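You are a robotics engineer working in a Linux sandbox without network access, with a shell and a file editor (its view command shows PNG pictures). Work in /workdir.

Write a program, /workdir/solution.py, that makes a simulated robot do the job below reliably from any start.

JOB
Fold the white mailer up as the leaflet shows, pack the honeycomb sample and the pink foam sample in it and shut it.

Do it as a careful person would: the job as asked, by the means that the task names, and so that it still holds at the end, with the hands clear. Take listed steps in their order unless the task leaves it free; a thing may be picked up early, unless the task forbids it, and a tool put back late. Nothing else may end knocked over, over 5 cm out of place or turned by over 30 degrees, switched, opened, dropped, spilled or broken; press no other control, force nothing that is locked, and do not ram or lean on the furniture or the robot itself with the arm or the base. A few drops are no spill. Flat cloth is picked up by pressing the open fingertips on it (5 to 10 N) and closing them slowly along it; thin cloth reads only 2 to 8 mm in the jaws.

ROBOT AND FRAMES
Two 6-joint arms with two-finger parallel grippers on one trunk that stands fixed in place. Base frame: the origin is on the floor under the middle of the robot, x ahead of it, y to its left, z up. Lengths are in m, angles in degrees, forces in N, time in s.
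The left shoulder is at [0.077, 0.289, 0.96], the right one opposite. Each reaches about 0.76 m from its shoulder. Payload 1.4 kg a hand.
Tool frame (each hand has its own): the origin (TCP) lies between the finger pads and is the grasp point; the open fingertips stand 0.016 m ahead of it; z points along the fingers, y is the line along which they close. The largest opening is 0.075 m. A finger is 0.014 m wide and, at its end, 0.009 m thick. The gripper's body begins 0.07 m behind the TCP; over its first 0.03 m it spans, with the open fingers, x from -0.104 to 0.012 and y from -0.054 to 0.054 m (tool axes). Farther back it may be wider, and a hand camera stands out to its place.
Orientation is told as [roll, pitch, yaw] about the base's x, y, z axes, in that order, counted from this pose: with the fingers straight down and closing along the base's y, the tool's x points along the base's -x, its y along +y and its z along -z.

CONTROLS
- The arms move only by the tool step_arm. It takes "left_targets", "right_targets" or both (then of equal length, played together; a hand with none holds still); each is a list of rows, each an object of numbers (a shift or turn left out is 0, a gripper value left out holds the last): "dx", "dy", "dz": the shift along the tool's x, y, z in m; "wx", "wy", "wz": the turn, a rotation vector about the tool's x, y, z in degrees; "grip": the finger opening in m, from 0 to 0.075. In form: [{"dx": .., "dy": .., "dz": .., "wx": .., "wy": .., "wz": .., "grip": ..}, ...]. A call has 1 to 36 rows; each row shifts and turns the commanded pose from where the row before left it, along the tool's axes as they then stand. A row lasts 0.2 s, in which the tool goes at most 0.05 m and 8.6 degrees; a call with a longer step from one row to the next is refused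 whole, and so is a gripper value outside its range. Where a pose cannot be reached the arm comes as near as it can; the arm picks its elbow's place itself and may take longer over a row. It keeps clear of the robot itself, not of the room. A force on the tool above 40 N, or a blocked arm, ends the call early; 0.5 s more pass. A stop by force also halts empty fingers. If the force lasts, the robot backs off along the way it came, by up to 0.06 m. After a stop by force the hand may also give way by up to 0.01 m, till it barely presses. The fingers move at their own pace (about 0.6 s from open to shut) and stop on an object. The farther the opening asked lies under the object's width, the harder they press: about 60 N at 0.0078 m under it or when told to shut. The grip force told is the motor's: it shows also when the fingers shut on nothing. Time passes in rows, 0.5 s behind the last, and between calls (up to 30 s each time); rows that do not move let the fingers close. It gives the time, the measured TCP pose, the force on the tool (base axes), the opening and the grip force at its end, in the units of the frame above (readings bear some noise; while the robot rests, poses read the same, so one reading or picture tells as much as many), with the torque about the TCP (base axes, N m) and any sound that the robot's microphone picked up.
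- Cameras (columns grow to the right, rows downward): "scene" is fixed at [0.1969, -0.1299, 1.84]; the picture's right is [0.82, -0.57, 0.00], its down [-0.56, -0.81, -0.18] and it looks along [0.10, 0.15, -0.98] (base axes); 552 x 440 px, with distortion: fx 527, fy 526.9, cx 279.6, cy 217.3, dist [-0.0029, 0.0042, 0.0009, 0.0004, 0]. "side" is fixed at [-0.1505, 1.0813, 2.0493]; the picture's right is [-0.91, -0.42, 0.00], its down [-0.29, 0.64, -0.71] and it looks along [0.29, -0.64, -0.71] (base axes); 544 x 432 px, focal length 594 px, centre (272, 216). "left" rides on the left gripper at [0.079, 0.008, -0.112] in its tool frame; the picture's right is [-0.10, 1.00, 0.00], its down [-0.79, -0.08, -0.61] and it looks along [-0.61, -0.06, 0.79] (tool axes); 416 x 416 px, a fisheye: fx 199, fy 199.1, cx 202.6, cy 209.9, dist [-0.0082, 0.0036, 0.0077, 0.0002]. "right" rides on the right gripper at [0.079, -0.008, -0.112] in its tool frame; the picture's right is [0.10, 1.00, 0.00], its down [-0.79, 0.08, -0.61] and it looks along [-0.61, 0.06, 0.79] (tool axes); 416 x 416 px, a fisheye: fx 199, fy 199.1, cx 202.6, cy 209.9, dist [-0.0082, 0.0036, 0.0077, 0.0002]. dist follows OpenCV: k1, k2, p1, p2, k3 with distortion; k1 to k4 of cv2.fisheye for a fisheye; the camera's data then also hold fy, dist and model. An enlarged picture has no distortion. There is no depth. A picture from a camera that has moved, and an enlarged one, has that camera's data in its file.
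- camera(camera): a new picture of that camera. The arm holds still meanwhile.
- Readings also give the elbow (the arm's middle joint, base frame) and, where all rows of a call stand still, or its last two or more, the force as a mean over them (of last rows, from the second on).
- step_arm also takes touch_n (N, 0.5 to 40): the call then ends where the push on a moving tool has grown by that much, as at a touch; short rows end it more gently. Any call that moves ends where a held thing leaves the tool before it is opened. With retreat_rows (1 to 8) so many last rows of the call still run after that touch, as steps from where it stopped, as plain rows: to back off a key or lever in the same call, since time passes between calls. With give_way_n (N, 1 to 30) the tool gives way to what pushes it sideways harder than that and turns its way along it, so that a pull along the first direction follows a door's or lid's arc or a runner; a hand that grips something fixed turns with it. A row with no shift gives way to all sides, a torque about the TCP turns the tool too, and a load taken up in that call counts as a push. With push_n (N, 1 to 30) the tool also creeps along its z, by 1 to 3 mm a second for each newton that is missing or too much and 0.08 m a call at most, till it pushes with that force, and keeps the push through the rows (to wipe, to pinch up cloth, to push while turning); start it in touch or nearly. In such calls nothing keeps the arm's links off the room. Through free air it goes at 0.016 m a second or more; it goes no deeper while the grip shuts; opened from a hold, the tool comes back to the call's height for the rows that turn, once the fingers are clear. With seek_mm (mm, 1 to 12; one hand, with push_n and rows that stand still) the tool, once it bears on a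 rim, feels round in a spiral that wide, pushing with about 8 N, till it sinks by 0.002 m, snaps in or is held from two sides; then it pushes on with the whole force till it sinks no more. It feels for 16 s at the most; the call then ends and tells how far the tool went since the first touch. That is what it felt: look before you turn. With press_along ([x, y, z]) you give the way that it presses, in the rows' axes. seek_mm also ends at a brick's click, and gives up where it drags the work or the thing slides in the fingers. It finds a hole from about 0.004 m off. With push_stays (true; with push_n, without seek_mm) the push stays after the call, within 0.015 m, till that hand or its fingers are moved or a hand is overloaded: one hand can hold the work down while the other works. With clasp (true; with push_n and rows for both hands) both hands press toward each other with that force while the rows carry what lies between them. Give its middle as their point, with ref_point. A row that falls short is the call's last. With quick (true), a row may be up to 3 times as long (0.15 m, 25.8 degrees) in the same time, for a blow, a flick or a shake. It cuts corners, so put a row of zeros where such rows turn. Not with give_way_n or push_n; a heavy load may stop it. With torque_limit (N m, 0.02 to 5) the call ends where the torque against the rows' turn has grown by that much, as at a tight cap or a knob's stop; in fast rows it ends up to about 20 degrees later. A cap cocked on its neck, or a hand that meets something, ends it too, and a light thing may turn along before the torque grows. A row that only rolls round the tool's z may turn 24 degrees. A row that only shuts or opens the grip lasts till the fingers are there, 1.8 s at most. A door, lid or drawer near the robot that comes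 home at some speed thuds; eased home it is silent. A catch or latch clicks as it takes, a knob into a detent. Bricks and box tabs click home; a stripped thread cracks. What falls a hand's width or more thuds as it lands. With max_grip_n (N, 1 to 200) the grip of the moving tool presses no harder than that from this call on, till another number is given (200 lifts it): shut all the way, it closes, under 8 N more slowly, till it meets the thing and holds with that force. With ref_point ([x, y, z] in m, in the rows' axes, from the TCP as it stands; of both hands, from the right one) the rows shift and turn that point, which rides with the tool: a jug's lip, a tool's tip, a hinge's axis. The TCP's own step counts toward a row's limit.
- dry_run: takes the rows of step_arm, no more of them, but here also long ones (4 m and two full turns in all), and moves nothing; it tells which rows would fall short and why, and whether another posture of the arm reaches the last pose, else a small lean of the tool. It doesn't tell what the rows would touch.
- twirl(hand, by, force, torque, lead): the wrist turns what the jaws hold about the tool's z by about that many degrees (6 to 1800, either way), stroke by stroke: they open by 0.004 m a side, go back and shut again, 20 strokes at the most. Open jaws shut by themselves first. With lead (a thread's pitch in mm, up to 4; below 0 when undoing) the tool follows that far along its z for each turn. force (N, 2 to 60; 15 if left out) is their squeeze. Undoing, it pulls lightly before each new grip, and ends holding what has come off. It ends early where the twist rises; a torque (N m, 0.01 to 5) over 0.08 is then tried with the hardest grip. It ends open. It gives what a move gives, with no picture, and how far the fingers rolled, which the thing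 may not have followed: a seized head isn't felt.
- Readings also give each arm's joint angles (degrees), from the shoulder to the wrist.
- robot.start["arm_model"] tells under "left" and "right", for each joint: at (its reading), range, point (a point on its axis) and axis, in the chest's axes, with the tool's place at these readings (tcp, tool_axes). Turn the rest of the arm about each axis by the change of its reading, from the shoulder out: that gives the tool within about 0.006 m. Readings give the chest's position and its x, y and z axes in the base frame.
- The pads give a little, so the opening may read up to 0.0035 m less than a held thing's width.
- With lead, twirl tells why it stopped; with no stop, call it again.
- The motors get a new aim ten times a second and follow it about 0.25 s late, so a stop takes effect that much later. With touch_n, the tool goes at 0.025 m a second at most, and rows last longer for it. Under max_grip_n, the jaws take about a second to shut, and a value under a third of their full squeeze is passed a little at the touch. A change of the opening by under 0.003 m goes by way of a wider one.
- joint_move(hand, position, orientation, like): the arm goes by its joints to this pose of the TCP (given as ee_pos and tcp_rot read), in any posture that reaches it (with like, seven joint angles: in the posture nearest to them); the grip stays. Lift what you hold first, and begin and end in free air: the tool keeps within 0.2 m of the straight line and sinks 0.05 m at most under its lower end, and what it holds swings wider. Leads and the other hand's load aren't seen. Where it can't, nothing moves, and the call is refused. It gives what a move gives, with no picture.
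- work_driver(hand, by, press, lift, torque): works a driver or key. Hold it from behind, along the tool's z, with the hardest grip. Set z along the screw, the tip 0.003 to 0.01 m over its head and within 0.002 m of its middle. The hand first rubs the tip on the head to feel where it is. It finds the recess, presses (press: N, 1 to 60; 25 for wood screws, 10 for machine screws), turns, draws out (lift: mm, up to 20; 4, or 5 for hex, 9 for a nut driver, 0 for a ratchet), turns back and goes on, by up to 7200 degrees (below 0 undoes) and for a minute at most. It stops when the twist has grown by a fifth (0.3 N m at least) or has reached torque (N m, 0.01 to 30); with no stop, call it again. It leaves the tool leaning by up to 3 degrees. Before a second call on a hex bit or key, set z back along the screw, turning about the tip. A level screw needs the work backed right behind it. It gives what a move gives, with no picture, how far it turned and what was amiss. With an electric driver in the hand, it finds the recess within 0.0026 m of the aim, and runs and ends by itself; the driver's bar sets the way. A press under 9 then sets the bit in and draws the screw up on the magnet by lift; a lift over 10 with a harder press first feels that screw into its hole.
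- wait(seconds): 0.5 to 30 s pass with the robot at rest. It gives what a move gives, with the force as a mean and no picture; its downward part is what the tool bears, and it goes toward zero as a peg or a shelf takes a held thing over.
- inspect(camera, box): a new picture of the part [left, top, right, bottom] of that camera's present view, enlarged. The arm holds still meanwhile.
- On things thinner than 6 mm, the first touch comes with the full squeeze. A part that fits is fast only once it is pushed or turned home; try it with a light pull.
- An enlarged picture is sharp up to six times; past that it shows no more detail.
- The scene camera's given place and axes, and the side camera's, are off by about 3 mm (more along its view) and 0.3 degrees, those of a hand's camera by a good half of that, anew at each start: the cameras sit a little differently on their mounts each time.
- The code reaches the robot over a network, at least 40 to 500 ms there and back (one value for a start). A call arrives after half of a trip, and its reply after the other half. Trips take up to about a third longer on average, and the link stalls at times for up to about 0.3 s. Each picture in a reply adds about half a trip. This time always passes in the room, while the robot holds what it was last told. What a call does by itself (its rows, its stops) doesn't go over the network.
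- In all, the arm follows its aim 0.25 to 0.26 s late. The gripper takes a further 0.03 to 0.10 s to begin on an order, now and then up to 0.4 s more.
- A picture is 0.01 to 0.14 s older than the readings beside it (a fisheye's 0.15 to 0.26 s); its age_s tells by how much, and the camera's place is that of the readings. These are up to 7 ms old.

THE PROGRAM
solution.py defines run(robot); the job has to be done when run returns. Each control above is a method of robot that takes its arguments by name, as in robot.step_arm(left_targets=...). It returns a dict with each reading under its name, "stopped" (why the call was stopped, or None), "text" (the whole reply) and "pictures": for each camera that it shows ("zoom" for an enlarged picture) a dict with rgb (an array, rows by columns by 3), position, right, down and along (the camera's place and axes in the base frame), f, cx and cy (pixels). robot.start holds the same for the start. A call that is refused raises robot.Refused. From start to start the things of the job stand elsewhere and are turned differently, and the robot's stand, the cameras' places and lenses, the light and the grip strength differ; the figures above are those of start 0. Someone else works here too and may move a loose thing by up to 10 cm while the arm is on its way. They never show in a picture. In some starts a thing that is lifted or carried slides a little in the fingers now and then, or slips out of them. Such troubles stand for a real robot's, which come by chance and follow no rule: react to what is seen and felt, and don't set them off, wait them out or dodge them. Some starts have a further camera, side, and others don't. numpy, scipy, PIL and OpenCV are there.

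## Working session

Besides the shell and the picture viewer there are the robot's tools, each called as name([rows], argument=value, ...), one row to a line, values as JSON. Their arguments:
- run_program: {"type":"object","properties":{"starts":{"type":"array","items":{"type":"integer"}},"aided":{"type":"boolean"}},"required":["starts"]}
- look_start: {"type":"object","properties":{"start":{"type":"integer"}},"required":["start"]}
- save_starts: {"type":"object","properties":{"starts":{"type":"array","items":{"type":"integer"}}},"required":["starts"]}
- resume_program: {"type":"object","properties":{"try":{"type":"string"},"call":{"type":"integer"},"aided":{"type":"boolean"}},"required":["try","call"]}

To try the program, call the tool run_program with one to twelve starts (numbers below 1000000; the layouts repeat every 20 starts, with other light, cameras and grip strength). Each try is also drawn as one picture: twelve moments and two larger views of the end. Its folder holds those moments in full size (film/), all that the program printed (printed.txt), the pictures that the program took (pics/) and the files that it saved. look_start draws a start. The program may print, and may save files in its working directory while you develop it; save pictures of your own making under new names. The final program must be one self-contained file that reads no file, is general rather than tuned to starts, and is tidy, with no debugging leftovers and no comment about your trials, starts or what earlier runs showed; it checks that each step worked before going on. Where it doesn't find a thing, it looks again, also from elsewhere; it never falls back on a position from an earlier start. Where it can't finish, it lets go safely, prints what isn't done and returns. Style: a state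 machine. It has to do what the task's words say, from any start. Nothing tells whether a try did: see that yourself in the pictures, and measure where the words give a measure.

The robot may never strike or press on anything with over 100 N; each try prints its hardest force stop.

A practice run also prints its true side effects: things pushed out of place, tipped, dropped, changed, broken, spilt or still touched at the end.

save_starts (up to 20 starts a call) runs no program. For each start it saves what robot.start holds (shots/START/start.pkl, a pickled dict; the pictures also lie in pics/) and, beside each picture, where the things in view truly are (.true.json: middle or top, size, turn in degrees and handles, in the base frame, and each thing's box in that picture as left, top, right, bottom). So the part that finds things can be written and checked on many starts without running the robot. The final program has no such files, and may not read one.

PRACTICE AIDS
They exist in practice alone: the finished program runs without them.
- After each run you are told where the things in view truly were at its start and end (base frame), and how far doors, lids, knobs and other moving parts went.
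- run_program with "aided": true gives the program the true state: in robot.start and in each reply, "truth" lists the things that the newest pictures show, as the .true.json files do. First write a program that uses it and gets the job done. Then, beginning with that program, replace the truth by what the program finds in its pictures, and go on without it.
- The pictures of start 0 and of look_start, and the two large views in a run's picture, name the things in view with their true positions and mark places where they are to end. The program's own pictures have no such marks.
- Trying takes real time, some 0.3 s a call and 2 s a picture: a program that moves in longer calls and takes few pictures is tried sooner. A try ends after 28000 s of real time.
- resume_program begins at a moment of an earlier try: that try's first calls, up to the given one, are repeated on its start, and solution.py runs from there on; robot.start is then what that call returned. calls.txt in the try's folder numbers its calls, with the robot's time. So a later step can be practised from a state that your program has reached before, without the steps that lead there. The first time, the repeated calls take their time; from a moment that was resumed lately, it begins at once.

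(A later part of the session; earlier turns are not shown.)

```bash
cd /workdir; ls; wc -l src/*
```

```text
build.py
cal.pkl
dd
dry.py
dry2.py
e.py
geo.py
k1.py
kin0.py
lg
lib4.py
lib_t.py
mk.py
model.py
off.py
old
opt.py
p1.py
p2.py
p3.py
pics
rect.py
rep.py
runs
sheet.py
shots
solution.py
src
start0
t1.py
t2.py
t3.py
t4.py
t5.py
t6.py
t7.py
tab.py
tk1.py
tk2.py
top.py
tv1.py
tv2.py
v
vis0.py
  184 src/a_base.py
  206 src/b_see.py
  306 src/c_arm.py
   85 src/d_eyes.py
  669 src/e_job.py
  118 src/z_dev.py
 1568 total
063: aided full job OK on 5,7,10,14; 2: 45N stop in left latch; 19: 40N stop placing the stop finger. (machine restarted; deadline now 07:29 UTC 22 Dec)
```

```bash
cd /workdir; cat src/a_base.py src/b_see.py
```

```text
"""Folds the white mailer, packs the two samples into it and shuts it.

The mailer is modelled as hinged panels. Its place and folds are measured by fitting the model's edges to the
pictures, and the same fit, on the flat blank, calibrates the arms and cameras. The job is a state machine in which
each state does one step of the leaflet, measures the result and names the state that follows.

The mailer's frame is in mm: u runs to the right, v toward the lid, z up from the table. The base frame is in m.
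"""
from collections import Counter, namedtuple

import cv2
import numpy as np
from numpy import interp
from scipy.optimize import least_squares
from scipy.spatial.transform import Rotation

TABLE = 0.74
UP = np.array([0.0, 0.0, 1.0])
FINGERS_DOWN = np.diag([-1.0, 1.0, -1.0])
HANDS = ('left', 'right')
SIDE = {'left': -1, 'right': 1}
OTHER = {'left': 'right', 'right': 'left'}


# ---------------------------------------------------------------- geometry

def sind(angle):
    return np.sin(np.radians(angle))


def cosd(angle):
    return np.cos(np.radians(angle))


def norm(v):
    return np.linalg.norm(v, axis=-1)


def unit(v):
    return np.asarray(v, float) / (norm(v)[..., None] + 1e-12)


def rot(vector):
    """Rotation matrix of a rotation vector in radians."""
    return cv2.Rodrigues(np.array(vector, float))[0]


def turn(x=0, y=0, z=0):
    """Rotation matrix of a rotation vector in degrees."""
    return rot(np.radians([x, y, z]))


def rotvec(R):
    return Rotation.from_matrix(R).as_rotvec()


def square_up(columns):
    """The rotation matrix nearest to three rounded axes."""
    u, _, vt = np.linalg.svd(np.array(columns).T)
    return u @ vt


def lean(spin=0, to_u=0, to_v=0):
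    """Tool axes in the mailer's frame: fingers down and closing along u, spun, then pointed toward u and v."""
    return turn(to_v, -to_u) @ turn(z=90 + spin) @ FINGERS_DOWN


class Way(namedtuple('Way', 'p R grip load')):
    """A waypoint: place of the fingertips, tool axes, opening in mm (None keeps it), force and moment to exert."""

    def moved(self, shift):
        return self._replace(p=self.p + shift)

    def raised(self, mm):
        return self.moved(UP * mm / 1000)

    def backed(self, mm):
        return self.moved(-self.R[:, 2] * mm / 1000)

    def opened(self, mm):
        return self._replace(grip=mm)

    def pushing(self, force):
        return self._replace(load=np.r_[force, 0, 0, 0])

    def pressing(self, newtons):
        return self.pushing(-newtons * UP)


def way(p, R, grip=None):
    return Way(np.array(p, float), R, grip, np.zeros(6))


# ---------------------------------------------------------------- the mailer

HALF_CARD = 1.4
Panel = namedtuple('Panel', 'parent pivot axis outline')


def mirrored(outline, u=1, v=1):
    return [(u * a, v * b) for a, b in outline]


def oblong(u0, u1, v0, v1):
    return [(u0, v0), (u1, v0), (u1, v1), (u0, v1)]


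def make_panels():
    """The panels as they lie in the flat blank. The base's own fold is its tilt about the back crease."""
    ear = [(95, 54.8), (139, 54.8), (143, 59), (143, 93), (118, 107.3), (95, 109)]
    wing = [(87.2, 114), (96, 115), (104, 118), (113, 124), (122, 133), (130, 145), (137.3, 156.5),
            (137.3, 187.3), (87.2, 204.5)]
    tuck = [(82.8, 209.9), (82.8, 243), (81.5, 251), (76.5, 258), (69, 263), (61, 264.5)]
    panels = {
        'base': Panel(None, (0, 51.5), (-1, 0), oblong(-98.4, 98.4, -51.5, 51.5)),
        'front': Panel('base', (0, -51.5), (-1, 0), oblong(-95, 95, -110.7, -51.5)),
        'back': Panel('base', (0, 51.5), (1, 0), oblong(-95, 95, 51.5, 110.4)),
        'lid': Panel('back', (0, 110.4), (1, 0), oblong(-87.2, 87.2, 110.4, 209.9)),
        'tuck': Panel('lid', (0, 209.9), (1, 0), tuck + mirrored(tuck, -1)[::-1]),
    }
    for hand, s in SIDE.items():
        for name, parent, u, outline in (
                ('front_ear', 'front', 95, mirrored(ear, 1, -1)),
                ('back_ear', 'back', 95, ear),
                ('outer', 'base', 98.4, oblong(98.4, 157.2, -53.2, 53.2)),
                ('top', f'{hand}_outer', 157.2, oblong(157.2, 164, -49, 49)),
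                ('inner', f'{hand}_top', 164, [(164, -49), (222, -46), (222, 46), (164, 49)]),
                ('wing', 'lid', 87.2, wing)):
            panels[f'{hand}_{name}'] = Panel(parent, (s * u, 0), (0, -s), mirrored(outline, s))
    return panels


PANELS = make_panels()


def panel_frame(name, folds):
    """Rotation and shift that take a panel's points from the flat blank into the mailer's frame."""
    if name is None:
        return np.eye(3), UP * HALF_CARD
    panel = PANELS[name]
    R, t = panel_frame(panel.parent, folds)
    fold = turn(*np.multiply(panel.axis, folds.get(name, 0)))
    pivot = np.array([*panel.pivot, 0])
    return R @ fold, t + R @ (pivot - fold @ pivot)


def on(name, folds, u, v, z=0):
    """Where a point of a panel is under these folds; z counts from the card's middle toward its inner face."""
    R, t = panel_frame(name, folds)
    return R @ [u, v, z] + t


def inward(name, folds):
    """The direction in which a panel moves as it is folded."""
    return panel_frame(name, folds)[0][:, 2]


class Frame:
    """A place on the table (x, y, yaw), with mm as its unit."""

    def __init__(self, pose):
        self.place(pose)

    def place(self, pose):
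        self.pose = np.array(pose, float)
        self.origin = np.array([pose[0], pose[1], TABLE])
        self.R = turn(z=pose[2])

    def point(self, p):
        return self.origin + np.asarray(p, float) @ self.R.T / 1000

    def local(self, p):
        return (p - self.origin) @ self.R * 1000

    def way(self, p, R, grip=None, force=(0, 0, 0), moment=(0, 0, 0)):
        return Way(self.point(p), self.R @ R, grip, np.r_[self.R @ force, self.R @ moment])


class Mailer(Frame):
    def __init__(self, pose, folds=None):
        super().__init__(pose)
        self.folds = dict.fromkeys(PANELS, 0.0) | (folds or {})


# ---------------------------------------------------------------- seeing

TINTS = {'card': (0, 0), 'table': (0.21, 0.10), 'honeycomb': (-0.34, 0.49), 'foam': (-0.25, -0.09)}  # log G/R, G/B
SAMPLE_HALF = np.array([50, 27])
SAMPLE_HEIGHT = {'honeycomb': 18, 'foam': 17}


def picture_pose(picture):
    return np.array(picture['position']), square_up([picture[axis] for axis in ('right', 'down', 'along')])


def ramp(x, low, high):
    return np.clip((x - low) / (high - low), 0, 1)


class View:
    """A picture sorted by colour, its camera's pose, and the doubt in that pose (m, radians)."""

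    def __init__(self, picture, lens, axes, doubt):
        self.picture, self.lens, self.axes, self.doubt = picture, lens, axes, np.repeat(doubt, 3)
        red, green, blue = cv2.split(cv2.GaussianBlur(picture['rgb'].astype(np.float32), (0, 0), 0.6) + 1)
        tint = np.log(np.dstack([green / red, green / blue]))
        table = (tint.sum(2) > 0.2) & (np.abs(tint[..., 0] - tint[..., 1] - 0.1) < 0.35) & (green > 45)
        table = cv2.erode(table.astype(np.uint8), np.ones((5, 5))) > 0
        cast, level = (np.median(tint[table], 0) - TINTS['table'], np.median(green[table])) if table.any() else (0, 120)
        tint = tint - cast * ramp(green, 256, 240)[..., None]
        self.red, self.light = red, green / level
        self.maps = {name: (ramp(norm(tint - colour), 0.1 + 0.3 * norm(colour), 0.05 + 0.2 * norm(colour))
                            * ramp(self.light, 0.3, 0.45)).astype(np.float32) for name, colour in TINTS.items()}
        self.maps['card'] = (ramp(norm(tint), 0.17, 0.1) * ramp(self.light, 0.65, 0.9)).astype(np.float32)

    def project(self, points):
        c, q = self.picture, (points - self.lens) @ self.axes
        if c.get('model') == 'fisheye':
            off_axis = norm(q[..., :2]) + 1e-9
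            angle = np.arctan2(off_axis, q[..., 2])
            xy = q[..., :2] * (angle * np.polyval([*c['dist'][::-1], 1], angle ** 2) / off_axis)[..., None]
        else:
            xy = q[..., :2] / np.maximum(q[..., 2:], 1e-3)
        return xy * [c['f'], c.get('fy', c['f'])] + [c['cx'], c['cy']]

    @staticmethod
    def read(image, pixels):
        pixels = pixels.astype(np.float32)
        rows = pixels.reshape(-1, *pixels.shape[-2:])
        return cv2.remap(image, rows, None, cv2.INTER_LINEAR).reshape(pixels.shape[:-1])


def rim_of(outline, spacing=6):
    """Points along a convex outline, and the outward normal at each."""
    corners = np.array([(*corner, 0) for corner in outline], float)
    points, normals = [], []
    for a, b in zip(corners, np.roll(corners, -1, 0)):
        count, out = int(norm(b - a) / spacing), unit(np.cross(b - a, UP))
        points += [a + (b - a) * (k + 0.5) / count for k in range(count)]
        normals += [out * np.sign(out @ (a - corners.mean(0)))] * count
    return np.array(points), np.array(normals)


def lineage(name):
    return [name] + lineage(PANELS[name].parent) if name else []


RIMS = [rim_of(panel.outline) for panel in PANELS.values()]
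OWNER = np.concatenate([[i] * len(points) for i, (points, _) in enumerate(RIMS)])
HANGS_ON = np.array([[fold in lineage(name) for fold in PANELS] for name in PANELS])


class Shape:
    """The mailer's panels and their rims in the base frame."""

    def __init__(self, mailer):
        frames = [panel_frame(name, mailer.folds) for name in PANELS]
        self.frames = [(mailer.R @ R, mailer.point(t)) for R, t in frames]
        self.points = np.vstack([points @ R.T / 1000 + t for (points, _), (R, t) in zip(RIMS, self.frames)])
        self.outward = np.vstack([normals @ R.T for (_, normals), (R, _) in zip(RIMS, self.frames)])
        self.faces = np.array([R[:, 2] for R, _ in self.frames])[OWNER]
        axes = np.array([R @ [*panel.axis, 0] for panel, (R, _) in zip(PANELS.values(), self.frames)])
        pivots = np.array([R @ [*panel.pivot, 0] / 1000 + t for panel, (R, t) in zip(PANELS.values(), self.frames)])
        hinges = np.cross(axes, self.points[:, None] - pivots) * HANGS_ON[OWNER][..., None]
        shifts = np.broadcast_to(np.eye(3)[:2], (len(OWNER), 2, 3))
        spin = np.cross(UP, self.points - mailer.origin)[:, None]
        self.motions = np.hstack([shifts, np.radians(spin), np.radians(hinges)])    # by x, y, yaw and each fold

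    def cast(self, lens, points):
        """For the rays from the lens through these points: how far beyond each point (m) the first panel is hit."""
        beyond = np.full(len(points), np.inf)
        for (rim, normals), (R, t) in zip(RIMS, self.frames):
            eye, rays = (lens - t) @ R, (points - lens) @ R
            share = -eye[2] / (rays[:, 2] + 1e-12)
            spots = 1000 * (eye + rays * share[:, None])
            hit = (share > 0) & (spots @ normals.T <= (rim * normals).sum(1)).all(1)
            beyond[hit] = np.minimum(beyond, (share - 1) * norm(rays))[hit]
        return beyond


def slopes(view, points, normals):
    """How many pixels each point goes along its picture normal for a metre's shift along x, y and z."""
    pixels = view.project(points)
    return ((view.project(points[:, None] + np.eye(3) * 1e-4) - pixels[:, None]) * normals[:, None]).sum(2) / 1e-4


class Edges:
    """The rims that a view should show: where they lie in it, and how they move with the mailer and the camera."""

    def __init__(self, view, shape):
        sight = view.lens - shape.points
        toward = shape.faces * np.sign((shape.faces * sight).sum(1))[:, None]
        points = shape.points + toward * (HALF_CARD / 1000 * ((shape.outward * sight).sum(1) < 0))[:, None]
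        across = unit(np.cross(np.cross(shape.faces, shape.outward), sight))
        across *= np.sign((across * shape.outward).sum(1))[:, None]
        margin = 3 * across * norm(sight)[:, None] / view.picture['f']
        shown = (shape.cast(view.lens, shape.points) > -0.004) & ((toward * unit(sight)).sum(1) > 0.15)
        shown &= np.isinf(shape.cast(view.lens, points + margin))
        self.index, points = np.flatnonzero(shown), points[shown]
        self.pixels = view.project(points)
        along = view.project(points + 0.001 * np.cross(shape.faces, shape.outward)[shown]) - self.pixels
        self.normals = unit(along[:, ::-1] * [1, -1])
        self.normals *= np.sign(((view.project(points + margin[shown]) - self.pixels) * self.normals).sum(1))[:, None]
        slope = slopes(view, points, self.normals)
        self.by_mailer = np.einsum('nkj,nj->nk', shape.motions[shown], slope)
        self.by_camera = np.hstack([-slope, np.cross(slope, points - view.lens)])

    def match(self, view, spread):
        """Offset of the likeliest card edge from each rim point, and the trust in it."""
        steps = np.arange(-1, 1.01, 1 / 40) * (2 + 2.5 * spread)[:, None]

        def read(image, shift):
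            return view.read(image, self.pixels[:, None] + (steps + shift)[..., None] * self.normals[:, None])
        drop = read(view.red, -0.75) - read(view.red, 0.75)
        strength = np.maximum(drop, 0) / 20 * read(view.maps['card'], -2.5) * read(view.maps['table'], 2.5)
        best = np.argmax(strength * np.exp(-0.5 * (steps / (1 + 2 * spread[:, None])) ** 2), 1)[:, None]
        peak = strength ** 3 * (np.abs(steps - np.take_along_axis(steps, best, 1)) < 2)
        return (peak * steps).sum(1) / (peak.sum(1) + 1e-9), ramp(np.take_along_axis(strength, best, 1)[:, 0], 0.2, 0.6)


def fit(views, mailer, doubt, rounds=9):
    """Moves the mailer's place and folds, and the cameras, till the model's rims lie on the edges in the views.
    Returns the doubt that is left, and the number of rim points that each view confirms."""
    doubt = np.r_[doubt, np.concatenate([view.doubt for view in views])]
    own = len(doubt) - 6 * len(views)
    moved, spread = np.zeros(len(doubt)), np.eye(len(doubt))
    for _ in range(rounds):
        shape, rows, offsets, trusts, noises = Shape(mailer), [], [], [], []
        for i, view in enumerate(views):
            edges = Edges(view, shape)
            row = np.zeros((len(edges.index), len(doubt)))
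            row[:, :own], row[:, own + 6 * i:own + 6 * i + 6] = edges.by_mailer, edges.by_camera
            row *= doubt
            reach = np.minimum(np.sqrt(((row @ spread) * row).sum(1)), 14)
            offset, trust = edges.match(view, reach)
            rows.append(row), offsets.append(offset), trusts.append(trust), noises.append(0.5 + reach / 2)
        J, offset, trust, noise = map(np.concatenate, (rows, offsets, trusts, noises))
        step = np.zeros(len(doubt))
        for power in (1, 1, 1, 2, 2, 2):
            weight = trust / (1 + ((offset - J @ step) / noise) ** 2) ** power / noise ** 2
            left = np.linalg.inv(J.T * weight @ J / 3 + np.eye(len(doubt)))
            step = left @ (J.T @ (weight * offset) / 3 - moved)
        moved, spread = moved + step, 0.35 * spread + 0.65 * left
        change = step * doubt
        mailer.place(mailer.pose + change[:3])
        for name, angle in zip(PANELS, change[3:own]):
            mailer.folds[name] += angle
        for view, nudge in zip(views, change[own:].reshape(-1, 6)):
            view.lens, view.axes = view.lens + nudge[:3], rot(nudge[3:]) @ view.axes
    agree = np.split(trust * (np.abs(offset - J @ step) < 1), np.cumsum([len(row) for row in rows])[:-1])
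    return (np.sqrt(np.diag(left)) * doubt)[:own], [part.sum() for part in agree]


def search(probes, centre, spans, steps):
    """The place (x, y, yaw) near the centre at which the probes agree best with the pictures, and how well.
    A probe is a view, a map of it, points in mm and the weight of the map at each point."""
    spans, steps = np.array(spans, float), np.array(steps, float)
    while True:
        xs, ys, yaws = (c + np.arange(-(span // step), span // step + 1) * step
                        for c, span, step in zip(centre, spans, steps))
        origins = np.array([(x, y, TABLE) for x in xs for y in ys])
        scores = np.array([sum(view.read(image, view.project(origins[:, None] + points @ turn(z=yaw).T / 1000)) @ weights
                               for view, image, points, weights in probes) for yaw in yaws])
        k, i = np.unravel_index(scores.argmax(), scores.shape)
        centre = np.array([*origins[i, :2], yaws[k]])
        if steps[0] < 0.001:
            return centre, scores[k, i]
        spans, steps = steps * 1.01, steps / 3


def mailer_probes(views, mailer):
    """Card lies just inside the mailer's outline as each view sees it, and the table just outside."""
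    shape, probes = Shape(mailer), []
    for view in views:
        index = Edges(view, shape).index[::3]
        points = np.vstack([shape.points[index] + shape.outward[index] * mm / 1000 for mm in (-14, -4, 4, 14)])
        weights = np.repeat([1, 1, -1, -1], len(index)) / (len(points) + 1) / len(views)
        probes.append((view, view.maps['card'] - view.maps['table'], mailer.local(points), weights))
    return probes


def sample_probes(views, name, floor):
    """A sample's colour lies just inside its outline, and not just outside."""
    rim, outward = rim_of(oblong(-SAMPLE_HALF[0], SAMPLE_HALF[0], -SAMPLE_HALF[1], SAMPLE_HALF[1]), 17)
    layers = [(-10, 1), (-2, 1), (-2, 0), (2, 0), (2, 1), (10, 1)]
    points = np.vstack([rim + outward * mm + UP * (floor + SAMPLE_HEIGHT[name] * top) for mm, top in layers])
    weights = np.repeat([-np.sign(mm) for mm, _ in layers], len(rim)) / len(points) / len(views)
    return [(view, view.maps[name] - np.maximum(view.maps['table'], view.maps['card']), points, weights)
            for view in views]
```

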